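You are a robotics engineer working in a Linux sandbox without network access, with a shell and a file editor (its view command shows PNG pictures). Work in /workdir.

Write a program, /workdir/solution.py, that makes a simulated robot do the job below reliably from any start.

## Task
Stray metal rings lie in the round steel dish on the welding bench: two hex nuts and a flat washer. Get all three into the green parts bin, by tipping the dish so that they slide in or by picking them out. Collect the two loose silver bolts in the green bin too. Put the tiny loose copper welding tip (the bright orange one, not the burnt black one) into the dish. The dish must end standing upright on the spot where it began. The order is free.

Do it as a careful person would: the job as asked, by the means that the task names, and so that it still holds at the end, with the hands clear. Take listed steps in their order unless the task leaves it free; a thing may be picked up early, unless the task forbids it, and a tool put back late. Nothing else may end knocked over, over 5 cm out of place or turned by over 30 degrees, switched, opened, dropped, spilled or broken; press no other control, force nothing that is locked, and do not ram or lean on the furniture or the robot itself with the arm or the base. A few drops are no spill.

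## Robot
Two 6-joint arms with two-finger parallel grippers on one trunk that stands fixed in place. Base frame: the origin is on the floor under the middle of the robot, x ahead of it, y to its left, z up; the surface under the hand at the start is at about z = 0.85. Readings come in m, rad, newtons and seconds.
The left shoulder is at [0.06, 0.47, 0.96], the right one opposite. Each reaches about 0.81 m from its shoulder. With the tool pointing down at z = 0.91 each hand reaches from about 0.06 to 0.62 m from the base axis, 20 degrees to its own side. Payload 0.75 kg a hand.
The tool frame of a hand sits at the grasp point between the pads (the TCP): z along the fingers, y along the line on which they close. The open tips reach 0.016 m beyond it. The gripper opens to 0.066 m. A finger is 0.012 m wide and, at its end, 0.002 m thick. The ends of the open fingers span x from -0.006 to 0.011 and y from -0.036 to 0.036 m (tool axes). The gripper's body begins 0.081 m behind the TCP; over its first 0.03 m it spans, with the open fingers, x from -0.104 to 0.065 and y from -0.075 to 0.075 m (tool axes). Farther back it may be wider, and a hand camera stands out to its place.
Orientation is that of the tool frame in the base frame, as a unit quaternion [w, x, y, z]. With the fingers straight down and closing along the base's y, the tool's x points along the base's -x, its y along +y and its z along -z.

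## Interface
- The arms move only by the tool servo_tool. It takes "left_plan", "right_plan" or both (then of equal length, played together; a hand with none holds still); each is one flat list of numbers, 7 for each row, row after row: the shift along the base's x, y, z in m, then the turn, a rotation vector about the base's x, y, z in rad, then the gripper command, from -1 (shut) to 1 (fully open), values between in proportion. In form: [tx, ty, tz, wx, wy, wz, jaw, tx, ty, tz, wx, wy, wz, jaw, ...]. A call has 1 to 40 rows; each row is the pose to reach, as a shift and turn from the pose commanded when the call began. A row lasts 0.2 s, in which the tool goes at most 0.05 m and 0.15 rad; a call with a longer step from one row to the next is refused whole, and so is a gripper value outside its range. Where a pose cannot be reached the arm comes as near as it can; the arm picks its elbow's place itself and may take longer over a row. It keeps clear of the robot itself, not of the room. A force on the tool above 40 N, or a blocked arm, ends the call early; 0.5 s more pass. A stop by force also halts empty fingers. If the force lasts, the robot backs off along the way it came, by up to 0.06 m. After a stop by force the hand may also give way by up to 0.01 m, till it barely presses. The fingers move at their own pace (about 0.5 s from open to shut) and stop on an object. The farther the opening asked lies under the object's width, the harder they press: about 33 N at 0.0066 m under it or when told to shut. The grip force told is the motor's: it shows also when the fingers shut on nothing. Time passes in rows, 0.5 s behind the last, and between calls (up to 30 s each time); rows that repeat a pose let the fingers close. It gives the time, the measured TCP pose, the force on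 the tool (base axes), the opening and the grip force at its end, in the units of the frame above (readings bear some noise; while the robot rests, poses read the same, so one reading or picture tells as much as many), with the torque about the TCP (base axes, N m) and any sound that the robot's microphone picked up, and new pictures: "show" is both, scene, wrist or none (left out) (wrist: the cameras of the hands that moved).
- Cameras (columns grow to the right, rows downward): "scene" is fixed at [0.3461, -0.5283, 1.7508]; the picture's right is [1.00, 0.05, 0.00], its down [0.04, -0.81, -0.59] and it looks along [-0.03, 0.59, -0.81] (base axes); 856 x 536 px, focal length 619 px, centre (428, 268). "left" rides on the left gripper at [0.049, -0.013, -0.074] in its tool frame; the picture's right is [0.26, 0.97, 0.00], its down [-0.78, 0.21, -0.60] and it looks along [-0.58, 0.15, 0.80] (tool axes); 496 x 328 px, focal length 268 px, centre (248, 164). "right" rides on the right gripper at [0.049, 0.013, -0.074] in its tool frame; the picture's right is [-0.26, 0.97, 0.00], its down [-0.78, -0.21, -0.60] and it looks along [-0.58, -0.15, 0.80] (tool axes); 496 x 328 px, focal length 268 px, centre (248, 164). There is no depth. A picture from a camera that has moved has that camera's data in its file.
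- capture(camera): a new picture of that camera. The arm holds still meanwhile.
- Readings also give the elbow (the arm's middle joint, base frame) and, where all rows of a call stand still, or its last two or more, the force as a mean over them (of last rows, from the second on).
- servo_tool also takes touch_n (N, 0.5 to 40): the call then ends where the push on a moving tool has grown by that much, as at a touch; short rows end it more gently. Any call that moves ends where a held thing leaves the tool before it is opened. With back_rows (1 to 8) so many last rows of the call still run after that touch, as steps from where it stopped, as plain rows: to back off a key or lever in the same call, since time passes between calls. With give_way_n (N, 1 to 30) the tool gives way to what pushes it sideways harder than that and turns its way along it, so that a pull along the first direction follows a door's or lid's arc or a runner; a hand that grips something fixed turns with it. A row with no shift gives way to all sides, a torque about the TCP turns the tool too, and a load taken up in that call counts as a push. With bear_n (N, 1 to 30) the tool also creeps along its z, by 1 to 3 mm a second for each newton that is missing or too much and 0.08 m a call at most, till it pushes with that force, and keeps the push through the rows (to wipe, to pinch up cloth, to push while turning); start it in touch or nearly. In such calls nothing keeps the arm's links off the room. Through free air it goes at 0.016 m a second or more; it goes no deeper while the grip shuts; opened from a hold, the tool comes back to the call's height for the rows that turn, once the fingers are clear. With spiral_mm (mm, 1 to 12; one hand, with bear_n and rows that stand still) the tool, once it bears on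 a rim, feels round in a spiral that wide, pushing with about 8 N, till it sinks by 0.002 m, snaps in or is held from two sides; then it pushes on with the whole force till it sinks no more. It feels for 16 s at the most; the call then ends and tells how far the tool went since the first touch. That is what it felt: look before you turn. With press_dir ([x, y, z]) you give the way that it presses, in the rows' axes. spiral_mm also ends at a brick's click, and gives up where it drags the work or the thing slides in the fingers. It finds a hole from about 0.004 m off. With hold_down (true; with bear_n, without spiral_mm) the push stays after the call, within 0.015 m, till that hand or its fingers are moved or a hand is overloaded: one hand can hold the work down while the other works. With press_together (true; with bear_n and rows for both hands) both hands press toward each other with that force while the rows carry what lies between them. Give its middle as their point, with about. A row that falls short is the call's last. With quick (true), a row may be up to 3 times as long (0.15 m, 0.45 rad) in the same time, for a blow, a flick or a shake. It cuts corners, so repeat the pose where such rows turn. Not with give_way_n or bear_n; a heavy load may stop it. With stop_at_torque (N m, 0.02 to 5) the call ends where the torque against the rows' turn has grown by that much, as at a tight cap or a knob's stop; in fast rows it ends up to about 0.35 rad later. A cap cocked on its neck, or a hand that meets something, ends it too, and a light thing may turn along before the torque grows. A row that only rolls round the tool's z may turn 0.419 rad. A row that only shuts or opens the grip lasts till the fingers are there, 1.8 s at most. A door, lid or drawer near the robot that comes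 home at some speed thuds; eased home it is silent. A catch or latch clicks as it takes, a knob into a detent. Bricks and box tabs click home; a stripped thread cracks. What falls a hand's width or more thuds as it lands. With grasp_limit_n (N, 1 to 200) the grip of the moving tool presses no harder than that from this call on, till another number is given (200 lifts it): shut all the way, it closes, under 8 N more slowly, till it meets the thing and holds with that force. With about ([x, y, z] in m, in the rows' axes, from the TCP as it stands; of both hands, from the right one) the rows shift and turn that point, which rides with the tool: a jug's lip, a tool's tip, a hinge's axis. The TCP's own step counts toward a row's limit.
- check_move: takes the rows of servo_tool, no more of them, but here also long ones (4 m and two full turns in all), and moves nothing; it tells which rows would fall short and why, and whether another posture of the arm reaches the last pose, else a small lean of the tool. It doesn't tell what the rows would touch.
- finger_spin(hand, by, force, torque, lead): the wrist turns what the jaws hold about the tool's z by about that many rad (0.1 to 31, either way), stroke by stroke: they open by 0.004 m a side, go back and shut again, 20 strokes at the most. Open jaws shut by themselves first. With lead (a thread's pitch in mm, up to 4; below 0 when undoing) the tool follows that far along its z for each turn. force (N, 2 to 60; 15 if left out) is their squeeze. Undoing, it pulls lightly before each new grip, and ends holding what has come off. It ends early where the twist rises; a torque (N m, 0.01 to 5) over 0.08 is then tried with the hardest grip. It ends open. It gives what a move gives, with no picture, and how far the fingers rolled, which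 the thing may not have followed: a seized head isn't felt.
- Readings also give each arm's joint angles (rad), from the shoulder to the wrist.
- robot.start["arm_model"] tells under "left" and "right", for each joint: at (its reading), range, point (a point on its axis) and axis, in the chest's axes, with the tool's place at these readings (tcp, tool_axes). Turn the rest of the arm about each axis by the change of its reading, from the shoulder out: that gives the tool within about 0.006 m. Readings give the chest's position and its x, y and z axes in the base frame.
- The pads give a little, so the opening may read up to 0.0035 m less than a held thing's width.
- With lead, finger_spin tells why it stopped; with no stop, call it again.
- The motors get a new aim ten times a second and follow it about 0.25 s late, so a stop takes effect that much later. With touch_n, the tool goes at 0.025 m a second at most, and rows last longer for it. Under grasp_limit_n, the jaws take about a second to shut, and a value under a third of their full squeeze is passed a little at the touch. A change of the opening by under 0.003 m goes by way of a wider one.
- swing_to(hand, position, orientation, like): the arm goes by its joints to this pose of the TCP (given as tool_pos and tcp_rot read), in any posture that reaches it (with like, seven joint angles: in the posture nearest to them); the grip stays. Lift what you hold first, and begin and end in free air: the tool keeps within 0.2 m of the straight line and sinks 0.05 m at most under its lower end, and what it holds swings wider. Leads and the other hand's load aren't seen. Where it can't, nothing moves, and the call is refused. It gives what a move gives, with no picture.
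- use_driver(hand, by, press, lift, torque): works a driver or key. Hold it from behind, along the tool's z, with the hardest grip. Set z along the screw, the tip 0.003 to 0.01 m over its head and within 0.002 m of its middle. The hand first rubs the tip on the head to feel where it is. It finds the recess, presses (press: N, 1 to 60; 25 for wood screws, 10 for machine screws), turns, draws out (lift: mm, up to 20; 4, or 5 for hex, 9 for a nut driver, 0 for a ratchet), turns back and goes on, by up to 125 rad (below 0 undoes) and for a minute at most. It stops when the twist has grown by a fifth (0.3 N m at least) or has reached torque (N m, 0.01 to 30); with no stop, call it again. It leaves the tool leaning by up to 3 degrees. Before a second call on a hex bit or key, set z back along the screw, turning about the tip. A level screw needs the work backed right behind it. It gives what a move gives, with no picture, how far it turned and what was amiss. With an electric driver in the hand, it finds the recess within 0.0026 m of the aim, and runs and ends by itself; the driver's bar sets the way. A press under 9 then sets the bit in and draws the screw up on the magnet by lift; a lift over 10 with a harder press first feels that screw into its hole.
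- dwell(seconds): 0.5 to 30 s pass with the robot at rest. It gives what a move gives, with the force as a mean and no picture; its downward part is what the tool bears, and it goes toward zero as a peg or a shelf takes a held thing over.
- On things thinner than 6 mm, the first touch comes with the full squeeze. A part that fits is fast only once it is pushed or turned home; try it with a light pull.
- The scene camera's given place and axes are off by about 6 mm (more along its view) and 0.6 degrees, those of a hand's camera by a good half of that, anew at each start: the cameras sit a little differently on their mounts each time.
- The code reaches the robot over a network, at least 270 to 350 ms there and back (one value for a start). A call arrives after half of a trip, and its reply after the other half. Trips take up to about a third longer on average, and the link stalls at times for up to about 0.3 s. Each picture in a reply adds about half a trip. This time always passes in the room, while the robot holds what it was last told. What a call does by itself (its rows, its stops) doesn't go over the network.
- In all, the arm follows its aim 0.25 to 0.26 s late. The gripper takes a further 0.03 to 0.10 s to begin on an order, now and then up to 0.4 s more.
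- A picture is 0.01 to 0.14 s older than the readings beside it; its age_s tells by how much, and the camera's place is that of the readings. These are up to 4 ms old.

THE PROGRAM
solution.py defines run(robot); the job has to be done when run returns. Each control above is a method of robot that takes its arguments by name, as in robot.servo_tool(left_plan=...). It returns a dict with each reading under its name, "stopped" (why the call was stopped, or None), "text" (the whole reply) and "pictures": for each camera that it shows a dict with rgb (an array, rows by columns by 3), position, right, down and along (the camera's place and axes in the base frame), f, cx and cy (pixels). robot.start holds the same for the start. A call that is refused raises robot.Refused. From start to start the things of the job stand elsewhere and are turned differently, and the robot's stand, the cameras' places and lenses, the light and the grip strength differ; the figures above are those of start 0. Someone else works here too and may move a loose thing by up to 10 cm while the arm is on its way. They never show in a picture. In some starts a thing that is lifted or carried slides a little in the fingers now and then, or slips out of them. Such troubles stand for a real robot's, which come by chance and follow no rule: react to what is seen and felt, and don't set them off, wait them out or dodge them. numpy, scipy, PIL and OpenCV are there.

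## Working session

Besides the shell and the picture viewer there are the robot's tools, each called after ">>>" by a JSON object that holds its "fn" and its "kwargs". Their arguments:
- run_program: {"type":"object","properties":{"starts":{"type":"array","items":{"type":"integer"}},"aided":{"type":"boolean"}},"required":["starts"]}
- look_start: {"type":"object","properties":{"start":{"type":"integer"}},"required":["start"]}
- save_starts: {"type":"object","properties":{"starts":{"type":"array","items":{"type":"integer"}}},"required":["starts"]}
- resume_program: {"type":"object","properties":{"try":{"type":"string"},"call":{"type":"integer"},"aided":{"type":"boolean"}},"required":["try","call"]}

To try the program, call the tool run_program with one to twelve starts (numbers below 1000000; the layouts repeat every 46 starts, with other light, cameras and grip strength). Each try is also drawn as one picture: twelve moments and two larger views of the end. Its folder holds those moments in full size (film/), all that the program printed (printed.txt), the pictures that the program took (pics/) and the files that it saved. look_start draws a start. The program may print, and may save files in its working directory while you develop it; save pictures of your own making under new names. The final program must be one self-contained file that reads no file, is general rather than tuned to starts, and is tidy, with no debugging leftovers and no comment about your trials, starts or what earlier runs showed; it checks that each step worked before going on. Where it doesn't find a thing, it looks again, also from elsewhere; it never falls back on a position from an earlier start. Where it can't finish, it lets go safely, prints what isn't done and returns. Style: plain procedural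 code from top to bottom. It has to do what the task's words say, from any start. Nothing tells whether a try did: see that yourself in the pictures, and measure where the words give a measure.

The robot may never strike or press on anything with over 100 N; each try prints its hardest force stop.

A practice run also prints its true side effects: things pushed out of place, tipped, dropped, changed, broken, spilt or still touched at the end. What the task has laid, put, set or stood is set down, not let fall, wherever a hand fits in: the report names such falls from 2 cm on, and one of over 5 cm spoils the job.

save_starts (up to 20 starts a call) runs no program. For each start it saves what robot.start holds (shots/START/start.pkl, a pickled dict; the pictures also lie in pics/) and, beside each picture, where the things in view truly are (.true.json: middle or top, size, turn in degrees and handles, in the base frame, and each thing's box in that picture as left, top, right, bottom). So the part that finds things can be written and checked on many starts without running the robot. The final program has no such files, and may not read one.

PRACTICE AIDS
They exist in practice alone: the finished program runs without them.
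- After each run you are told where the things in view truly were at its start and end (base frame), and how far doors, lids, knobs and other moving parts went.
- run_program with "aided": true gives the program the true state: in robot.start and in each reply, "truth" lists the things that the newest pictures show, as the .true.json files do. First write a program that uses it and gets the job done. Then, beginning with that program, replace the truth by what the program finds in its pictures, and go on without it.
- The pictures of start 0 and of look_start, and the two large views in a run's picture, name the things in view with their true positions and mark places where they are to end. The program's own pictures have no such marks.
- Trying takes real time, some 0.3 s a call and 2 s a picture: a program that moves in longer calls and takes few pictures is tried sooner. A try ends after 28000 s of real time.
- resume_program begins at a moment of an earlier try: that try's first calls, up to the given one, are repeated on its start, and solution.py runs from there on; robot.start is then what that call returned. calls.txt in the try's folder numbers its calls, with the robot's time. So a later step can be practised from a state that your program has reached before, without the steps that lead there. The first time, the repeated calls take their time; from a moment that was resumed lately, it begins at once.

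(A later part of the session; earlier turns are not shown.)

>>> {"fn": "run_program", "kwargs": {"starts": [34], "aided": true}}

```text
start 34: the program ran to its end; ended at 143 s after 105 calls; force stops 1, the hardest at 46 N; side effects: none; picture: runs/007_start34/film.png
truly, at the start (base frame, m): washer middle [0.37, -0.169, 0.865], turned -90.0 degrees; parts bin middle [0.408, 0.005, 0.912], turned -79.0 degrees; nut middle [0.394, -0.209, 0.868], turned -90.0 degrees; nut middle [0.346, -0.209, 0.868], turned -90.0 degrees; bolt middle [0.379, 0.218, 0.859], turned -116.0 degrees; bolt middle [0.383, 0.374, 0.859], turned -166.0 degrees; new contact tip middle [0.555, -0.14, 0.853], turned 108.0 degrees; steel parts dish middle [0.37, -0.189, 0.871], turned -90.0 degrees
truly, at the end (base frame, m): washer middle [0.36, -0.173, 0.865], turned -100.0 degrees; parts bin middle [0.409, 0.01, 0.912], turned -80.0 degrees; nut middle [0.394, -0.207, 0.868], turned -91.0 degrees; nut middle [0.347, -0.208, 0.868], turned -91.0 degrees; bolt middle [0.379, 0.218, 0.859], turned -116.0 degrees; bolt middle [0.383, 0.374, 0.859], turned -166.0 degrees; new contact tip middle [0.555, -0.14, 0.853], turned 108.0 degrees; steel parts dish middle [0.371, -0.188, 0.871], turned -90.0 degrees
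```

```bash
cd /workdir && cat runs/007_start34/notes.txt && ls runs/007_start34/pics && cat tmp/x1.py
```

```text
[1] sync 1.4 [ 0. -2.  0. -2.  0.  0.]
[2] sync 2.6 [ 0. -6. -2.  0.  0.  0.]
[3] === tilt 0 0 {'name': 'washer', 'centre': [0.37, -0.169, 0.865], 'size': [0.024, 0.024, 0.003], 'yaw': -90.0, 'tilt': 0, 'foot_top_z': [0.864, 0.867]}
[4] high e [-0.3  0.1 -2. ] z 0.962 moved [ -94.   94.  480.  -23. -580. -683.] lag [ 0. -5. -0. -2. -1. -1.] F [1.1, 2.8, 6.6] 0.04 0.1
[6] mid e [-0.9 -0.5 -3.3] z 0.9007 moved [   0.   54.  129.    0. -183.    2.] lag [ 0. -6. -3. -2.  2. -1.] F [-3.9, -4.4, 1.3] 0.04 0.1
[8] low e [1.8 0.4 3.4] z 0.8854 moved [ -2.  17.  22.  -2. -54.  -3.] lag [  3.  -9.   7.  -2. -10.   1.] F [2.7, 2.7, 6.4] 0.04 0.0
[10] near e [-0.3 -0.5  0.2] z 0.8702 moved [  2.  16.  30.   0. -44.   0.] lag [  3.  -7.   5.  -2. -10.   3.] F [2.7, 1.7, 6.7] 0.04 0.0
[11] touch e [0.2 0.4 4.5] z 0.8635 moved [  2.  10.   9.  -3. -23.   3.] lag [  1.   1.   9.   1. -18.   2.] F [4.6, 4.6, 17.8] 0.04 0.7
[13] shut e [ 1.2  0.1 -0.2] z 0.8638 moved [-2. -2.  2.  0. -4.  0.] lag [  3.   3.   7.   1. -13.   2.] F [3.4, 3.9, 15.8] 0.0227 31.0
[14] lift e [ -4.5  -3.4 -19.4] z 0.8946 moved [  2. -26. -70.   3. 150.  -3.] lag [ -2. -36. -15.   0.   5.   2.] F [-1.2, -0.6, -7.5] 0.0227 31.0
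[15] {'name': 'washer', 'centre': [0.365, -0.172, 0.896], 'size': [0.024, 0.024, 0.003], 'yaw': -90.0, 'tilt': 3, 'foot_top_z': [0.894, 0.899]}
[16] back e [-1.5 -1.6 -1.7] z 0.8743 moved [  -2.   13.   52.    0. -101.    0.] lag [ 0. -2. -3.  0. -4.  2.] F [0.9, 2.8, 6.4] 0.0227 30.7
[17] back e [ 0.7  0.4 -0.1] z 0.8649 moved [  0.  19.   4.   0. -28.   0.] lag [  1.  -7.   4.   0. -11.   4.] F [1.8, 2.7, 6.3] 0.0227 31.3
[19] up e [ -2.2  -3.5 -20.3] z 0.9237 moved [  -2.  -56. -121.    0.  220.    0.] lag [  2. -40. -12.   0.   2.   2.] F [0.0, 0.4, -8.2] 0.04 0.0
[20] === tilt 4 0 {'name': 'washer', 'centre': [0.369, -0.168, 0.865], 'size': [0.024, 0.024, 0.003], 'yaw': -90.0, 'tilt': 0, 'foot_top_z': [0.864, 0.867]}
[21] high e [ -2.4  -3.  -20.9] z 0.9431 moved [-28. -23. -28.  66.  42. -42.] lag [ -1. -36. -18.   4.   7.   0.] F [-0.5, 0.3, -9.8] 0.04 0.2
[23] mid e [-0.8 -2.6 -0.8] z 0.9032 moved [   0.   17.  115.    2. -171.   -7.] lag [ 0.  2. -5.  6. -4. -7.] F [1.6, 2.5, 6.1] 0.04 0.1
[25] low e [0.1 0.7 0.3] z 0.8823 moved [  0.  30.  26.  11. -63. -14.] lag [ 1. -3. -0.  4. -8. -0.] F [3.2, 3.3, 7.2] 0.04 0.1
[27] near e [0.3 1.2 0.7] z 0.8707 moved [  0.  14.  19.   3. -38.   0.] lag [ 1. -4.  3. -1. -8.  1.] F [2.4, 2.9, 5.3] 0.04 0.1
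[28] touch e [0.6 0.7 6.1] z 0.8651 moved [  0.   4.  14.  -2. -24.   2.] lag [  1.   8.   6.  -2. -15.  -2.] F [5.5, 6.1, 17.8] 0.0396 0.0
[30] shut e [ 2.5 -2.2 -0. ] z 0.864 moved [-5.  0.  2. -7. -2. -4.] lag [  6.   8.   2.   5. -11.   2.] F [3.5, 0.2, 15.5] 0.0227 30.6
[31] lift e [ -3.   -4.8 -19.8] z 0.8942 moved [  1. -25. -70.   2. 147.   6.] lag [  4. -36. -16.  -2.   8.   8.] F [-1.5, -1.6, -10.2] 0.0227 31.0
[32] {'name': 'washer', 'centre': [0.365, -0.172, 0.896], 'size': [0.024, 0.024, 0.003], 'yaw': -90.0, 'tilt': 3, 'foot_top_z': [0.894, 0.899]}
[33] back e [ 0.1 -2.9 -1.6] z 0.8744 moved [  0.  14.  51.   0. -99.   0.] lag [ 4. -2. -2.  2. -4. -1.] F [2.8, 2.0, 6.1] 0.0227 31.7
[34] back e [ 0.3 -0.1 -0.5] z 0.8645 moved [  4.  18.   8.   2. -30.  -4.] lag [ 5. -6.  2.  3. -9. -1.] F [2.6, 1.8, 6.6] 0.0227 31.2
[36] up e [ -3.   -2.2 -20.8] z 0.9232 moved [  -4.  -56. -121.   -8.  220.   14.] lag [ -1. -40. -13.  -1.   6.   5.] F [-1.6, -0.5, -9.4] 0.04 0.0
[37] === tilt 0 -20 {'name': 'washer', 'centre': [0.369, -0.168, 0.865], 'size': [0.024, 0.024, 0.003], 'yaw': -91.0, 'tilt': 0, 'foot_top_z': [0.864, 0.867]}
[38] high e [  0.1  -1.5 -14.4] z 0.9496 moved [  63. -234.  272. -152. -375.  121.] lag [  6. -34.   3.  -8.  -8.  11.] F [11.0, 11.0, 2.1] 0.04 0.0
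[40] mid e [ 0.2 -1.9 -1.3] z 0.9027 moved [   2.   46.  116.  -21. -189.   33.] lag [  4.  -4.   4.  -2. -11.   3.] F [2.5, 1.7, 7.0] 0.04 0.1
[42] low e [-0.5  0.1  0.4] z 0.8824 moved [  5.  31.  37. -12. -79.  15.] lag [  2.  -3.   2.  -1. -11.   3.] F [3.6, 1.0, 6.3] 0.04 0.1
[44] near e [0.3 1.3 0.5] z 0.8705 moved [  0.  24.  14.  -5. -42.   9.] lag [ 1. -3.  4. -1. -8.  1.] F [2.0, 2.1, 6.7] 0.04 0.0
[45] touch e [1.5 1.6 6.9] z 0.8659 moved [  0.   6.  14. -11. -33.  11.] lag [-0. 12.  4.  4. -7. -4.] F [0.2, 0.9, 19.0] 0.04 0.1
[47] shut e [4.2 0.3 1.9] z 0.8659 moved [-7.  0.  0.  0. -7. -7.] lag [ 7. 12.  2.  4.  2.  3.] F [1.1, 0.2, 15.6] 0.0223 31.1
[48] lift e [ -3.2  -4.6 -18.3] z 0.8957 moved [  4. -46. -70.  28. 184. -30.] lag [  2. -34. -11.   1.   1.   0.] F [-0.6, -2.2, -8.9] 0.0223 30.9
[49] {'name': 'washer', 'centre': [0.365, -0.172, 0.897], 'size': [0.024, 0.024, 0.003], 'yaw': -99.0, 'tilt': 4, 'foot_top_z': [0.894, 0.899]}
[50] back e [-0.7 -1.1 -1.7] z 0.8743 moved [   2.   33.   47.  -16. -115.   23.] lag [-0. -4.  1.  2. -6. -2.] F [2.4, 1.8, 6.7] 0.0223 31.2
[51] back e [0.2 0.9 1.2] z 0.8662 moved [  0.  17.  10.   0. -36.  -2.] lag [ -1.  -3.   5.  -2. -11.   4.] F [1.3, 1.9, 5.9] 0.0223 31.0
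[53] up e [ -4.3  -3.4 -19.3] z 0.9247 moved [   1.  -92. -106.   30.  240.  -31.] lag [ -1. -31. -19.  -1.   7.  -3.] F [-0.9, -0.4, -8.8] 0.0403 0.1
[54] === tilt -8 0 {'name': 'washer', 'centre': [0.368, -0.167, 0.865], 'size': [0.024, 0.024, 0.003], 'yaw': -98.0, 'tilt': 0, 'foot_top_z': [0.864, 0.867]}
[55] high e [-2.2 -2.4 -5.5] z 0.9585 moved [  33.  195. -417.  -41.  568.    5.] lag [  2.  -1. -17.  -4.   6.   1.] F [-11.4, -13.0, -5.4] 0.0403 0.0
[57] mid e [ 0.2 -0.6 -0.6] z 0.9034 moved [   0.   54.  108.   -8. -168.   24.] lag [ 2. -3.  2. -1. -4.  2.] F [2.0, 1.2, 5.3] 0.0403 0.0
[59] low e [ 2.4  2.7 12.3] z 0.8943 moved [  0.   2.  25.   0. -55.  -2.] lag [  4.  16.  15.  -6. -11.  16.] F [4.9, 2.5, 21.5] 0.0403 0.0
[61]    !! servo_tool stopped in row 2 (right hand): the force on the tool passed its limit at 46 N (the readings are from after the stop); the commanded pose is now the measured one [('stops so far', '1, the hardest at 46 N'), ('stopped in row 2 (right hand)', 'the force on the tool passed its limit at 46 N (the readings are from after the stop); the commanded pose is now the measured one')]
[61] near e [ 4.4  7.1 23.5] z 0.8935 moved [  0.  -5.  10.   5. -33.   4.] lag [  5.  58.  35. -18. -16.  31.] F [-3.1, -4.1, -2.7] 0.0403 0.1
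[62]    !! servo_tool None [('stops so far', '1, the hardest at 46 N')]
[62] touch e [ 6.2  8.4 33. ] z 0.892 moved [ -2. -11.  23.   0. -42.   2.] lag [  9. 127.  46. -32. -12.  49.] F [8.0, 7.1, 32.8] 0.0403 0.0
[63]    !! servo_tool None [('stops so far', '1, the hardest at 46 N')]
[64]    !! servo_tool None [('stops so far', '1, the hardest at 46 N')]
[64] shut e [ 6.   8.3 27.5] z 0.8915 moved [0. 0. 2. 0. 0. 4.] lag [  9. 127.  44. -32. -10.  44.] F [3.7, 1.5, 31.1] 0.0 23.1
[65]    !! servo_tool None [('stops so far', '1, the hardest at 46 N')]
[65] lift e [ 7.3  8.4 20.7] z 0.9347 moved [   0.  -14. -131.    5.  187.  -38.] lag [  4.  12.  55. -10. -26.  27.] F [-1.9, -1.2, -9.1] 0.0 22.7
[66]    !! servo_tool None [('stops so far', '1, the hardest at 46 N')]
[66] {'name': 'washer', 'centre': [0.368, -0.167, 0.865], 'size': [0.024, 0.024, 0.003], 'yaw': -98.0, 'tilt': 0, 'foot_top_z': [0.864, 0.867]}
[67]    !! servo_tool None [('stops so far', '1, the hardest at 46 N')]
[67] back e [10.4 10.6 40.6] z 0.9166 moved [  -4.    2.   65.    0. -106.    8.] lag [  8.  59.  55. -16. -29.  35.] F [2.2, 2.6, 6.3] 0.0 22.8
[68]    !! servo_tool None [('stops so far', '1, the hardest at 46 N')]
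[68] back e [-3.5 -4.   3.4] z 0.8684 moved [  6.  54.  90. -14. -59.  37.] lag [ 10.  79.  34. -19. -29.  39.] F [2.6, 2.7, 5.7] 0.0 23.0
[69]    !! servo_tool None [('stops so far', '1, the hardest at 46 N')]
[70]    !! servo_tool None [('stops so far', '1, the hardest at 46 N')]
[70] up e [ 7.8 11.  22.4] z 0.9664 moved [  -2.  -70. -237.   23.  260.  -54.] lag [  4.   1.  77. -16. -34.  23.] F [-1.5, -1.4, -9.8] 0.04 0.2
[71]    !! servo_tool None [('stops so far', '1, the hardest at 46 N')]
[71] === tilt 0 -35 {'name': 'washer', 'centre': [0.368, -0.167, 0.865], 'size': [0.024, 0.024, 0.003], 'yaw': -98.0, 'tilt': 0, 'foot_top_z': [0.864, 0.867]}
[72]    !! servo_tool None [('stops so far', '1, the hardest at 46 N')]
[72] high e [ 9.4 11.3 30.6] z 0.9946 moved [  -7. -396.  571.  -72. -808.   87.] lag [ 13.  14.  73. -66. -27.  85.] F [8.5, 11.8, 2.5] 0.04 0.0
[73]    !! servo_tool None [('stops so far', '1, the hardest at 46 N')]
[74]    !! servo_tool None [('stops so far', '1, the hardest at 46 N')]
[74] mid e [ 9.2 10.2 41.2] z 0.9452 moved [   2.   56.  127. -101. -204.  115.] lag [ 13.  61.  50. -95. -20. 116.] F [0.5, 1.5, 3.9] 0.04 0.0
[75]    !! servo_tool None [('stops so far', '1, the hardest at 46 N')]
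[76]    !! servo_tool None [('stops so far', '1, the hardest at 46 N')]
[76] low e [-5.  -3.5  4.7] z 0.8867 moved [  14.   80.  100. -162.  -92.  184.] lag [  17.   90.   29. -134.  -18.  160.] F [2.0, 1.5, 5.5] 0.04 0.0
[77]    !! servo_tool None [('stops so far', '1, the hardest at 46 N')]
[78]    !! servo_tool None [('stops so far', '1, the hardest at 46 N')]
[78] near e [-2.6  0.6 -0. ] z 0.87 moved [  4.  49.   1. -94. -44. 101.] lag [  14.   91.   21. -134.   -8.  163.] F [1.4, 1.4, 6.6] 0.04 0.2
[79]    !! servo_tool None [('stops so far', '1, the hardest at 46 N')]
[79] touch e [-0.3  2.7  8.4] z 0.8674 moved [  0.  12.   4. -77. -26.  82.] lag [  12.  111.   19. -145.   -5.  173.] F [-4.8, -1.9, 14.2] 0.04 0.1
[80]    !! servo_tool None [('stops so far', '1, the hardest at 46 N')]
[81]    !! servo_tool None [('stops so far', '1, the hardest at 46 N')]
[81] shut e [1.9 0.7 2.7] z 0.8667 moved [ -7.   0.   0.  -2.  -2. -10.] lag [  19.  109.   19. -142.   -3.  183.] F [-4.7, -4.5, 11.1] 0.0223 30.8
[82]    !! servo_tool None [('stops so far', '1, the hardest at 46 N')]
[82] lift e [ 6.6  8.9 24.3] z 0.9383 moved [  -4. -133. -112.  338.  192. -358.] lag [  8.  27.  42. -69. -15.  88.] F [0.3, 0.0, -9.5] 0.0223 31.3
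[83]    !! servo_tool None [('stops so far', '1, the hardest at 46 N')]
[83] {'name': 'washer', 'centre': [0.373, -0.159, 0.938], 'size': [0.024, 0.024, 0.003], 'yaw': -98.0, 'tilt': 2, 'foot_top_z': [0.936, 0.939]}
[84]    !! servo_tool None [('stops so far', '1, the hardest at 46 N')]
[84] back e [10.  11.8 42.6] z 0.9186 moved [  -1.   40.   49. -103. -119.  106.] lag [  11.   69.   46. -126.  -18.  150.] F [-0.8, 2.7, 7.0] 0.0223 30.8
[85]    !! servo_tool None [('stops so far', '1, the hardest at 46 N')]
[85] back e [-4.4 -5.1  2. ] z 0.867 moved [   8.   73.   81. -178.  -54.  204.] lag [  15.   93.   23. -146.  -14.  172.] F [1.9, 2.4, 6.1] 0.0223 30.9
[86]    !! servo_tool None [('stops so far', '1, the hardest at 46 N')]
[87]    !! servo_tool None [('stops so far', '1, the hardest at 46 N')]
[87] up e [ 7.2  9.3 24.4] z 0.9684 moved [ -10. -158. -188.  377.  272. -417.] lag [ 11.  19.  49. -64. -14.  87.] F [-1.0, 1.3, -9.7] 0.0403 0.0
[88]    !! servo_tool None [('stops so far', '1, the hardest at 46 N')]
[88] === tilt 0 20 {'name': 'washer', 'centre': [0.362, -0.172, 0.865], 'size': [0.024, 0.024, 0.003], 'yaw': -99.0, 'tilt': 0, 'foot_top_z': [0.864, 0.867]}
[89]    !! servo_tool None [('stops so far', '1, the hardest at 46 N')]
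[89] high e [ 9.   9.9 35.9] z 0.9999 moved [  -89.   562. -1019.   300.  1356.  -209.] lag [  6.  16. 110. -19. -47.  -6.] F [-17.0, -15.4, -8.4] 0.0403 0.0
[90]    !! servo_tool None [('stops so far', '1, the hardest at 46 N')]
[91]    !! servo_tool None [('stops so far', '1, the hardest at 46 N')]
[91] mid e [ 9.2 10.6 40.1] z 0.9441 moved [   0.   17.  159.   -3. -172.  -16.] lag [  6.  38.  88. -20. -52.   0.] F [3.3, 4.2, 6.2] 0.0403 0.0
[92]    !! servo_tool None [('stops so far', '1, the hardest at 46 N')]
[93]    !! servo_tool None [('stops so far', '1, the hardest at 46 N')]
[93] low e [-3.3 -5.5  2.8] z 0.8848 moved [   1.   32.  164.  -18. -128.   -5.] lag [ 11.  68.  48. -22. -35.   3.] F [3.5, 3.0, 6.3] 0.0403 0.1
[94]    !! servo_tool None [('stops so far', '1, the hardest at 46 N')]
[95]    !! servo_tool None [('stops so far', '1, the hardest at 46 N')]
[95] near e [-3.8 -3.4 -2.3] z 0.8677 moved [  6.  41.  -6.  -3. -14.  -6.] lag [ 11.  70.  31. -21. -36.   9.] F [-10.2, -9.8, 1.3] 0.0403 0.1
[96]    !! servo_tool None [('stops so far', '1, the hardest at 46 N')]
[96] touch e [-0.7 -1.1  7.2] z 0.8662 moved [  0.   0.   0.  -2. -19.   2.] lag [ 10.  87.  28. -19. -45.  13.] F [0.0, 0.0, 15.2] 0.0403 0.2
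[97]    !! servo_tool None [('stops so far', '1, the hardest at 46 N')]
[98]    !! servo_tool None [('stops so far', '1, the hardest at 46 N')]
[98] shut e [ 0.  -0.4  1.8] z 0.8658 moved [ 0.  0.  0. -2. -5.  0.] lag [  9.  87.  28. -17. -40.  13.] F [-5.6, -5.8, 12.3] 0.0223 31.1
[99]    !! servo_tool None [('stops so far', '1, the hardest at 46 N')]
[99] lift e [ 7.4  7.8 20.1] z 0.9341 moved [  -7.  -52. -153.   19.  173.    4.] lag [  5.   8.  64. -14. -31.   7.] F [-1.9, -2.2, -6.9] 0.0223 30.9
[100]    !! servo_tool None [('stops so far', '1, the hardest at 46 N')]
[100] {'name': 'washer', 'centre': [0.369, -0.163, 0.934], 'size': [0.024, 0.024, 0.003], 'yaw': -99.0, 'tilt': 2, 'foot_top_z': [0.932, 0.936]}
[101]    !! servo_tool None [('stops so far', '1, the hardest at 46 N')]
[101] back e [ 8.4  9.5 35.7] z 0.9117 moved [   0.   -2.   73.    0. -102.    0.] lag [  5.  49.  55. -16. -32.   2.] F [7.5, 6.9, 5.1] 0.0223 31.2
[102]    !! servo_tool None [('stops so far', '1, the hardest at 46 N')]
[102] back e [-2.  -2.5  7.2] z 0.8722 moved [  2.  35.  91. -12. -64.  -2.] lag [  8.  77.  33. -20. -28.   4.] F [3.1, 2.6, 5.8] 0.0223 30.7
[103]    !! servo_tool None [('stops so far', '1, the hardest at 46 N')]
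[104]    !! servo_tool None [('stops so far', '1, the hardest at 46 N')]
[104] up e [ 8.9  9.3 20. ] z 0.964 moved [  -3.  -37. -260.   14.  267.    9.] lag [  6. -11.  94. -17. -45.   4.] F [-2.8, -1.7, -8.8] 0.0403 0.0
[105]    !! servo_tool None [('stops so far', '1, the hardest at 46 N')]
000_left.json
000_left.png
000_right.json
000_right.png
000_scene.json
000_scene.png
006_right.json
006_right.png
008_right.json
008_right.png
011_right.json
011_right.png
014_right.json
014_right.png
018_right.json
018_right.png
024_right.json
024_right.png
027_right.json
027_right.png
029_right.json
029_right.png
032_right.json
032_right.png
036_right.json
036_right.png
039_right.json
039_right.png
045_right.json
045_right.png
048_right.json
048_right.png
050_right.json
050_right.png
053_right.json
053_right.png
057_right.json
057_right.png
060_right.json
060_right.png
066_right.json
066_right.png
069_right.json
069_right.png
071_right.json
071_right.png
074_right.json
074_right.png
078_right.json
078_right.png
081_right.json
081_right.png
088_right.json
088_right.png
090_right.json
090_right.png
093_right.json
093_right.png
095_right.json
095_right.png
099_right.json
099_right.png
102_right.json
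102_right.png
108_right.json
108_right.png
111_right.json
111_right.png
113_right.json
113_right.png
116_right.json
116_right.png
119_right.json
119_right.png
123_right.json
123_right.png
129_right.json
129_right.png
def run(robot):
    st=robot.start
    job=Record(robot=robot,reply=st,arms=[make_arm(st,n) for n in('left','right')],scene_error=np.zeros(6),gains={n:white_balance(p) for n,p in st['pictures'].items()})
    for a in job.arms:
        a.mount=fit_mount(a,[st]); resync(job,a); note('sync',job.reply['time'],np.round((a.aim-read_joints(job.reply,a))*1e3))
    L,a=job.arms
    send(job,L,[inverse(L,L.shoulder+[.24,0,.18],DOWN)])
    a.offset=np.radians([-0.6,-0.3,0.4,1.6,-0.4,-1.1])
    def mv(tips,R,gap=None,tag='',fb=False,rest=1,**k):
        q=inverse(a,tips-R@FINGERTIPS,R);q0=true_joints(job,a)
        lead=a.aim-read_joints(job.reply,a) if fb else 0
        send(job,a,[q-a.offset+lead],gap,rest=rest,**k);rp(tag,tips,q0)
    def rp(tag,tips,q0):
        p,R=tool_pose(job,a);r=job.reply
        note(tag,'e',np.round((p+R@FINGERTIPS-tips)*1e3,1),'z',np.round((p+R@FINGERTIPS)[2],4),'moved',np.round((true_joints(job,a)-q0)*1e3),'lag',np.round((a.aim-read_joints(r,a))*1e3),'F',r['right_wrist_force'],r['right_finger_gap'],r['right_grip_force'])
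    W=lambda r:[t for t in r['truth'] if t['name']=='washer'][0]
    w=W(st)
    for tx,ty in((0,0),(4,0),(0,-20),(-8,0),(0,-35),(0,20)):
        R=turn('z',.6)@turn('x',np.radians(tx))@turn('y',np.radians(ty))@DOWN
        P=np.r_[w['centre'][:2],.864];note('=== tilt',tx,ty,w)
        mv(P+[0,0,.10],R,.04,'high');look(job,a)
        mv(P+[0,0,.04],R,tag='mid');look(job,a)
        mv(P+[0,0,.018],R,tag='low',fb=True);look(job,a)
        mv(P+[0,0,.006],R,tag='near',fb=True)
        mv(P+[0,0,-.005],R,tag='touch',fb=True);look(job,a)
        q0=true_joints(job,a);send(job,a,[a.aim],0);rp('shut',P,q0)
        mv(P+[0,0,.05],R,tag='lift');look(job,a);note(W(job.reply))
        mv(P+[0,0,.012],R,tag='back');mv(P+[0,0,.001],R,tag='back',fb=True);send(job,a,[a.aim],.04)
        mv(P+[0,0,.08],R,tag='up');look(job,a);w=W(job.reply)
```

```bash
cd /workdir && cat src/p1.py src/p2.py src/p3.py tmp/rec.py tmp/mont.py
```

```text
"""Pick the rings and bolts into the green bin, then put the copper tip into the steel dish.

Each arm first calibrates its joints and its camera against the bin and its own fingertips.
Every thing is then found, measured from close up, pinched on the surface and set down low.
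Lengths are in metres, angles in radians, and poses are true poses in the base frame.
"""
from itertools import product
from types import SimpleNamespace as Record

import cv2
import numpy as np
from scipy import ndimage
from scipy.optimize import least_squares
from scipy.spatial.transform import Rotation

BENCH = 0.85
AREA = np.array([[0.16, -0.68], [0.80, 0.68]])  # corners of the bench area within reach
UP = np.array([0.0, 0.0, 1.0])
DOWN = np.diag([-1.0, 1.0, -1.0])  # tool axes with the fingers straight down

# The bin, with x toward its low front: half sizes at the top and the foot, and heights.
BIN_TOP, BIN_FOOT, BIN_NOTCH = (0.118, 0.075), (0.115, 0.072), 0.063
BIN_HEIGHT, BIN_FRONT, BIN_FLOOR = 0.123, 0.0665, 0.004
# The dish: radius and height of its rim and of its floor.
DISH_RIM, DISH_FLOOR = (0.072, 0.042), (0.060, 0.014)

OPEN = 0.066
FINGERTIPS = np.array([0.003, 0.0, 0.016])  # between the fingers' ends, in the tool frame
HAND_BOXES = [  # opposite corners in the tool frame
    [(-0.032, -0.075, -0.099), (0.032, 0.075, -0.076)],  # crossbar
    [(0.036, -0.024, -0.092), (0.065, 0.024, -0.069)],  # camera
    [(-0.108, -0.024, -0.143), (-0.085, 0.024, -0.100)],  # housing, outer part
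    [(-0.085, -0.024, -0.143), (-0.055, 0.024, -0.108)],  # housing, inner part
    [(-0.055, -0.024, -0.140), (0.055, 0.024, -0.113)],  # brackets
    [(-0.032, -0.032, -0.220), (0.032, 0.032, -0.099)],  # motor and wrist
]


# ---------------------------------------------------------------- geometry

def turn(axis, angle):
    return Rotation.from_rotvec(np.multiply.outer(angle, np.eye(3)["xyz".index(axis)])).as_matrix()


def rotation(vector):
    return Rotation.from_rotvec(vector).as_matrix()


def length(vector):
    return np.linalg.norm(vector, axis=-1)


def corners(low, high):
    return np.array(list(product(*zip(low, high))))


def circle(middle, radius, height, count=72):
    angle = np.linspace(0, 2 * np.pi, count, endpoint=False)
    return np.c_[middle[0] + radius * np.cos(angle), middle[1] + radius * np.sin(angle),
                 np.full(count, BENCH + height)]


def changed(record, **fields):
    return Record(**{**vars(record), **fields})


# ---------------------------------------------------------------- arm model

def make_arm(start, name):
    model = start["arm_model"][name]
    points = np.array(model["point"])
    upper = points[3] - points[1]
    arm = Record(name=name, side=1 if name == "left" else -1,
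                 shoulder=points[1] + start["chest position"], upper=length(upper),
                 fore=length(points[5] - points[3]), hand=length(model["tcp"] - points[5]),
                 crook=np.arccos(upper[2] / length(upper)) * np.sign(upper[0]) - model["at"][1],
                 offset=np.zeros(6), gap=OPEN, mount=None, synced=False)
    arm.aim = read_joints(start, arm)
    return arm


def read_joints(reply, arm):
    mirror = np.array([-arm.side, 1, 1, -arm.side, 1, -arm.side])
    return np.delete(reply[arm.name + "_joint angles"], 2) * mirror


def forward(arm, joints):
    """TCP position and tool axes for one set of joint angles or for many."""
    waist, shoulder, elbow, twist, bend, roll = np.transpose(joints)
    upper = turn("z", waist) @ turn("y", shoulder + arm.crook)
    fore = turn("z", waist) @ turn("y", shoulder + elbow)
    axes = fore @ turn("z", twist) @ turn("y", bend) @ turn("z", roll)
    reach = arm.upper * upper + arm.fore * fore + arm.hand * axes
    return arm.shoulder + reach[..., 2], axes


def inverse(arm, position, axes):
    """Elbow-up joint angles for one pose or for many; out of reach the arm comes out straight."""
    wrist = position - arm.hand * axes[..., 2] - arm.shoulder
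    span = length(wrist)
    waist = np.arctan2(wrist[..., 1], wrist[..., 0])
    slope = np.arccos(wrist[..., 2] / span)
    above, below = (np.arccos(np.clip((a * a + span * span - b * b) / (2 * a * span), -1, 1))
                    for a, b in ((arm.upper, arm.fore), (arm.fore, arm.upper)))
    rest = np.swapaxes(turn("z", waist) @ turn("y", slope + below), -1, -2) @ axes
    return np.stack([waist, slope - above - arm.crook, above + below + arm.crook,
                     np.arctan2(rest[..., 1, 2], rest[..., 0, 2]),
                     np.arccos(np.clip(rest[..., 2, 2], -1, 1)),
                     np.arctan2(rest[..., 2, 1], -rest[..., 2, 0])], axis=-1)


def true_joints(job, arm):
    return read_joints(job.reply, arm) + arm.offset


def tool_pose(job, arm):
    return forward(arm, true_joints(job, arm))


def finger_hulls(gap):
    """The corners of both fingers in the tool frame."""
    half = gap / 2
    finger = np.vstack([corners((-0.003, half, 0.016), (0.009, half + 0.003, 0.016)),
                        corners((-0.027, half, -0.066), (0.027, half + 0.027, -0.053))])
    return [finger, finger * [1, -1, 1]]


# ---------------------------------------------------------------- cameras

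def given_camera(picture):
    axes = Rotation.from_matrix(np.c_[picture["right"], picture["down"], picture["along"]])
    return Record(origin=np.array(picture["position"], float), axes=axes.as_matrix(),
                  f=picture["f"], centre=np.array([picture["cx"], picture["cy"]]) - 0.5,
                  rgb=np.array(picture["rgb"], np.float32))


def white_balance(picture):
    """Gains that make the picture's dull parts, mostly the bench, a neutral grey."""
    colours = np.asarray(picture["rgb"], np.float32).reshape(-1, 3) + 1
    low, high = colours.min(axis=1), colours.max(axis=1)
    dull = colours[(low > 30) & (high < 200) & (low > 0.68 * high)]
    return np.median(dull[:, 1:2] / dull, axis=0)


def nudged(view, error):
    return changed(view, origin=view.origin + error[:3], axes=rotation(error[3:]) @ view.axes)


def project(view, points):
    local = (points - view.origin) @ view.axes
    return view.centre + view.f * local[..., :2] / np.maximum(local[..., 2:], 1e-3)


def back_project(view, pixel, height):
    ray = view.axes @ np.r_[(pixel - view.centre) / view.f, 1]
    return view.origin + ray * (BENCH + height - view.origin[2]) / min(ray[2], -1e-3)


def sample(image, pixels):
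    return ndimage.map_coordinates(image, [pixels[..., 1], pixels[..., 0]], order=1,
                                   mode="nearest", output=np.float32)


def silhouette(view, hulls):
    mask = np.zeros(view.rgb.shape[:2], np.uint8)
    for hull in hulls:
        pixels = np.round(np.clip(project(view, hull), -4000, 4000) * 16).astype(np.int32)
        cv2.fillConvexPoly(mask, cv2.convexHull(pixels), 1, shift=4)
    return mask


def grown(mask, pixels):
    disc = cv2.getStructuringElement(cv2.MORPH_ELLIPSE, (2 * pixels + 1, 2 * pixels + 1))
    return cv2.dilate(mask.astype(np.uint8), disc)


def signed_distance(mask):
    inside = mask.astype(np.uint8)
    return np.where(inside, 0.5 - cv2.distanceTransform(inside, cv2.DIST_L2, 5),
                    cv2.distanceTransform(1 - inside, cv2.DIST_L2, 5) - 0.5)


def arm_hulls(arm, joints):
    """Convex pieces that enclose the whole arm."""
    position, axes = forward(arm, joints)
    elbow = arm.shoulder + arm.upper * turn("z", joints[0]) @ turn("y", joints[1] + arm.crook) @ UP
    wrist = position - arm.hand * axes[:, 2]
    girth = corners([-0.04] * 3, [0.04] * 3)
    hand = finger_hulls(arm.gap) + [corners(*box) for box in HAND_BOXES]
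    return ([np.vstack([elbow + girth, end + girth]) for end in (arm.shoulder, wrist)]
            + [hull @ axes.T + position for hull in hand])


def located(view, error):
    """The view with its camera placed by these joint offsets, or by this scene camera error."""
    if view.arm is None:
        camera = nudged(view.given, error)
        return changed(view, origin=camera.origin, axes=camera.axes)
    position, axes = forward(view.arm, view.joints + error)
    return changed(view, origin=position + axes @ view.arm.mount.origin,
                   axes=axes @ view.arm.mount.axes)


def current_view(job, arm):
    """The newest picture of that hand (None: the scene), with the part that the robot hides."""
    name = arm.name if arm else "scene"
    given = given_camera(job.reply["pictures"][name])
    given.rgb *= job.gains[name]
    if arm is None:
        view = located(changed(given, given=given, arm=None), job.scene_error)
        hulls = [hull for each in job.arms for hull in arm_hulls(each, true_joints(job, each))]
        view.hidden = grown(silhouette(view, hulls), 6)
    else:
        view = located(changed(given, arm=arm, joints=read_joints(job.reply, arm)), arm.offset)
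        fingers = finger_hulls(job.reply[arm.name + "_finger_gap"])
        view.hidden = grown(silhouette(arm.mount, fingers), 2)
    view.hidden[:3] = view.hidden[-3:] = view.hidden[:, :3] = view.hidden[:, -3:] = 1
    return view


def finger_outline(gap):
    """Points on the fingers' edges as a hand camera sees them, and the edges' directions."""
    points, directions = [], []
    for side in (-1, 1):
        half = side * gap / 2
        for start, step, sense in (
                ((0.0083, half + side * 0.0025, 0.016), (0.0059, side * 0.0116, -0.028), -side),
                ((0.0083, half, 0.016), (-0.0096, 0, 0), side),
                ((-0.0013, half, 0.016), (-0.0099, side * 0.0027, -0.028), side)):
            points.append(start + np.outer(np.linspace(0.12, 0.88, 11), step))
            directions.append(np.outer(np.full(11, sense), step))
    return np.vstack(points), np.vstack(directions)


def fit_mount(arm, replies):
    """Where the camera sits on the tool, from the open fingers in the pictures of these replies."""
    cameras = [given_camera(reply["pictures"][arm.name]) for reply in replies]
    poses = [forward(arm, read_joints(reply, arm)) for reply in replies]
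    origins = [(camera.origin - position) @ axes for camera, (position, axes) in zip(cameras, poses)]
    mount = changed(cameras[0], origin=np.mean(origins, axis=0), axes=poses[0][1].T @ cameras[0].axes)
    bright = cv2.GaussianBlur(np.mean([c.rgb.max(axis=2) for c in cameras], axis=0), (0, 0), 0.8)
    points, directions = finger_outline(replies[0][arm.name + "_finger_gap"])
    outward = (project(mount, points + 0.01 * directions) - project(mount, points))[:, ::-1] * [-1, 1]
    outward /= length(outward)[:, None]

    shifts = np.array(list(product(np.arange(-0.012, 0.0121, 0.001), repeat=3)))
    pixels, shade = project(mount, points - shifts[:, None]), np.log(bright + 10)
    contrast = sample(shade, pixels + 2 * outward) - sample(shade, pixels - 2 * outward)
    best = np.clip(contrast, -0.3, 0.5).mean(axis=1).argmax()

    steps = np.arange(-3, 3.01, 0.1)
    line = pixels[best] + steps[:, None, None] * outward
    rise = sample(bright, line + outward) - sample(bright, line - outward)
    edges = pixels[best] + steps[ndimage.gaussian_filter1d(rise, 5, axis=0).argmax(axis=0), None] * outward

    def misfit(error):
        miss = ((project(nudged(mount, error), points) - edges) * outward).sum(axis=1)
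        return np.r_[miss / 0.5, error[:3] / 0.003, error[3:] / 0.006]

    return nudged(mount, least_squares(misfit, np.r_[shifts[best], 0, 0, 0], x_scale=0.003,
                                       loss="soft_l1").x)


# ---------------------------------------------------------------- the bin

def green_mask(view):
    red, green, blue = cv2.split(cv2.GaussianBlur(view.rgb, (0, 0), 0.7))
    excess = (green - np.maximum(red, blue)) / (np.minimum(green, 100) + 12)
    return ndimage.binary_fill_holes(ndimage.binary_opening(excess > 0.16))


def from_bin(pose, points):
    return np.asarray(points) @ turn("z", pose[2]).T + [pose[0], pose[1], BENCH]


def bin_corner(end, side, height):
    half = np.add(BIN_FOOT, np.subtract(BIN_TOP, BIN_FOOT) * height / BIN_HEIGHT)
    return np.array([end * half[0], side * half[1], height])


def bin_walls():
    """The bin's walls and bottom as quadrangles in its own frame."""
    walls = [[bin_corner(*a, 0), bin_corner(*b, 0), bin_corner(*b, top), bin_corner(*a, top)]
             for a, b, top in (((1, 1), (-1, 1), BIN_HEIGHT), ((-1, 1), (-1, -1), BIN_HEIGHT),
                               ((-1, -1), (1, -1), BIN_HEIGHT), ((1, -1), (1, 1), BIN_FRONT))]
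    walls.append([wall[0] for wall in walls])
    for side in (-1, 1):
        low, high = bin_corner(1, side, BIN_FRONT), bin_corner(1, side, BIN_HEIGHT)
        walls.append([low, high] + [[x, side * BIN_NOTCH, z] for x, _, z in (high, low)])
    return np.array(walls)


def bin_outline(view, pose):
    """Those points on the bin's edges (in its own frame) that show as its outline in the view."""
    walls = bin_walls()
    points = np.vstack([np.linspace(a, b, int(length(b - a) / 0.005))[1:-1]
                        for wall in walls for a, b in zip(wall, np.roll(wall, 1, axis=0))])
    points = np.unique(points.round(5), axis=0)
    pixels = project(view, from_bin(pose, points))
    depth = sample(signed_distance(silhouette(view, from_bin(pose, walls))), pixels)
    return points[(np.abs(depth) < 1.3) & (sample(view.hidden, pixels) == 0)]


def green_distance(view):
    """Pixels to the outline of the green area, which is carried on behind what hides it."""
    nearest = ndimage.distance_transform_edt(view.hidden, return_distances=False, return_indices=True)
    green = ndimage.binary_fill_holes(green_mask(view)[nearest[0], nearest[1]])
    return cv2.GaussianBlur(signed_distance(green), (0, 0), 1)


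def softened(miss, scale):
    return miss / np.sqrt(1 + np.abs(miss) / scale) / (2 * scale)


def bin_overlap(view, pose, green):
    model, seen = silhouette(view, from_bin(pose, bin_walls())), view.hidden == 0
    either = (green | model) & grown(model, 12) & seen
    return (green & model & seen).sum() / (either.sum() + 50)


def refine_bin(view, pose):
    distance = green_distance(view)
    for scale in (8, 3, 1):
        points, before = bin_outline(view, pose), pose

        def misfit(trial):
            miss = sample(distance, project(view, from_bin(trial, points)))
            return np.r_[softened(miss, scale), (trial - before) / [0.02, 0.02, 0.2]]

        pose = solve(misfit, pose)
    return pose


def solve(misfit, start):
    """Least squares, with difference steps large enough for values read from pictures."""
    fit = least_squares(lambda x: misfit(start + x - 1), np.ones(len(start)), diff_step=1e-4,
                        x_scale=0.01, max_nfev=15, ftol=1e-4)
    return start + fit.x - 1


def in_area(point):
    return bool(np.all((AREA[0] < point[:2]) & (point[:2] < AREA[1])))


def find_bin(view):
    """The bin's x, y and heading, or None."""
    green = green_mask(view)
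    _, _, stats, middles = cv2.connectedComponentsWithStats(grown(green, 3))
    patches = [(area, back_project(view, middle, BIN_HEIGHT / 2))
               for area, middle in zip(stats[1:, cv2.CC_STAT_AREA], middles[1:])]
    patches = [patch for patch in patches if patch[0] > 800 and in_area(patch[1])]
    if not patches:
        return None
    x, y, _ = max(patches, key=lambda patch: patch[0])[1]
    poses = [refine_bin(view, np.array([x, y, heading])) for heading in np.arange(8) * np.pi / 4]
    overlaps = [bin_overlap(view, pose, green) for pose in poses]
    return poses[np.argmax(overlaps)] if max(overlaps) > 0.75 else None


def fit_calibration(job, views, pose):
    """Fit the bin's pose, the scene camera's error and all joint offsets to the bin's outlines."""
    spread = np.r_[[0.006] * 3, [0.01] * 3, [0.02, 0.008, 0.008, 0.05, 0.025, 0.04] * 2]
    distances = [green_distance(view) for view in views]
    slots = [{None: 3, "left": 9, "right": 15}[view.arm and view.arm.name] for view in views]
    values = np.r_[pose, np.zeros(18)]

    def placed(trial):
        return [located(view, trial[slot:slot + 6]) for view, slot in zip(views, slots)]

    for scale in (16, 8, 4, 2, 1, 1):
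        outlines = [bin_outline(view, values[:3]) for view in placed(values)]

        def misses(trial):
            return np.concatenate([sample(distance, project(view, from_bin(trial[:3], points)))
                                   for view, distance, points in zip(placed(trial), distances, outlines)])

        values = solve(lambda trial: np.r_[softened(misses(trial), scale), trial[3:] / spread], values)
    return np.minimum(np.abs(misses(values)), 6).mean(), values


# ---------------------------------------------------------------- moving

def usable(joints):
    low, high = [-2.0, -1.0, 0.52, -1.9, 0.3, -2.9], [2.0, 1.5, 2.6, 1.9, 2.1, 2.9]
    return np.all((low < joints) & (joints < high), axis=-1) & (joints[..., 1] < 1.16)


def send(job, arm, aims, gap=None, rest=0, **options):
    """Command these joint aims in turn, then rest some rows. Tells why it stopped early, if so."""
    arm.gap = arm.gap if gap is None else gap
    steps = [arm.aim]
    for aim in aims:
        positions, axes = forward(arm, np.linspace(steps[-1], aim, 21))
        turns = Rotation.from_matrix(axes[1:] @ np.swapaxes(axes[:-1], 1, 2)).magnitude()
        rows = 20 * max(length(np.diff(positions, axis=0)).max() / 0.04, turns.max() / 0.14)
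        steps += list(np.linspace(steps[-1], aim, int(rows) + 2)[1:])
    steps = steps[1:] + steps[-1:] * rest
    for first in range(0, len(steps), 20):
        part = np.array(steps[first:first + 20])
        position, axes = forward(arm, arm.aim)
        positions, all_axes = forward(arm, part)
        plan = np.c_[positions - position, Rotation.from_matrix(all_axes @ axes.T).as_rotvec(),
                     np.full(len(part), 2 * arm.gap / OPEN - 1)]
        job.reply = job.robot.servo_tool(**{arm.name + "_plan": plan.ravel().tolist()}, **options)
        arm.aim = part[-1]
    return job.reply["stopped"]


def resync(job, arm):
    arm.aim = read_joints(job.reply, arm)
    position, axes = forward(arm, arm.aim)
    job.reply = job.robot.swing_to(hand=arm.name, position=position.tolist(),
                                   orientation=np.roll(Rotation.from_matrix(axes).as_quat(), 1).tolist(),
                                   like=job.reply[arm.name + "_joint angles"])


def look(job, arm=None):
    """A new view from that hand at rest, or from the scene camera."""
    if arm:
        send(job, arm, [arm.aim], show="wrist")
    else:
        job.reply = {**job.reply, **job.robot.capture(camera="scene")}
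    return current_view(job, arm)



import pickle, traceback, zlib, time as _time
np.set_printoptions(suppress=True, linewidth=200, precision=4)
_LOG = []
_NOTES = []
def note(*a): _NOTES.append(f"[{len(_LOG)-1}] " + ' '.join(str(x) for x in a))
class _Rec:
    def __init__(s, r): s.r = r; s.start = r.start; s.Refused = r.Refused; _LOG.append(('start', {}, r.start))
    def __getattr__(s, n):
        def f(**k):
            out = getattr(s.r, n)(**k); _LOG.append((n, k, out))
            extra = [x for x in out if x not in s.start and 'mean force' not in x and 'allow a turn' not in x]
            if out['stopped'] or extra: note('   !!', n, out['stopped'], [(x, out[x]) for x in extra])
            return out
        return f
_run = run
def run(robot):
    try: _run(_Rec(robot))
    except Exception: note(traceback.format_exc()); print(traceback.format_exc()[-600:])
    finally:
        pickle.dump(_LOG, open('log.pkl', 'wb')); open('notes.txt', 'w').write('\n'.join(_NOTES) + '\n')
import sys
from PIL import Image, ImageDraw
def mont(files,out,cols=3,scale=1.0):
    ims=[Image.open(f).convert('RGB') if isinstance(f,str) else Image.fromarray(f) for f in files]
    w=int(max(i.width for i in ims)*scale);h=int(max(i.height for i in ims)*scale)
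    M=Image.new('RGB',(w*cols,h*((len(ims)+cols-1)//cols)))
    for k,i in enumerate(ims):
        i=i.resize((int(i.width*scale),int(i.height*scale)),Image.LANCZOS)
        if isinstance(files[k],str): ImageDraw.Draw(i).text((2,2),'/'.join(files[k].split('/')[-3::2]),fill=(255,255,0))
        M.paste(i,((k%cols)*w,(k//cols)*h))
    M.save(out)
if __name__=='__main__':
    mont(sys.argv[3:],'/workdir/tmp/v.png',int(sys.argv[1]),float(sys.argv[2]))
```

```bash
cd /workdir && cd runs/007_start34/pics && python3 /workdir/tmp/mont.py 4 0.9 006_right.png 008_right.png 011_right.png 014_right.png 018_right.png 048_right.png 050_right.png 053_right.png 057_right.png 066_right.png 069_right.png 071_right.png 074_right.png 088_right.png 090_right.png 093_right.png
```

```text
(no output)
```

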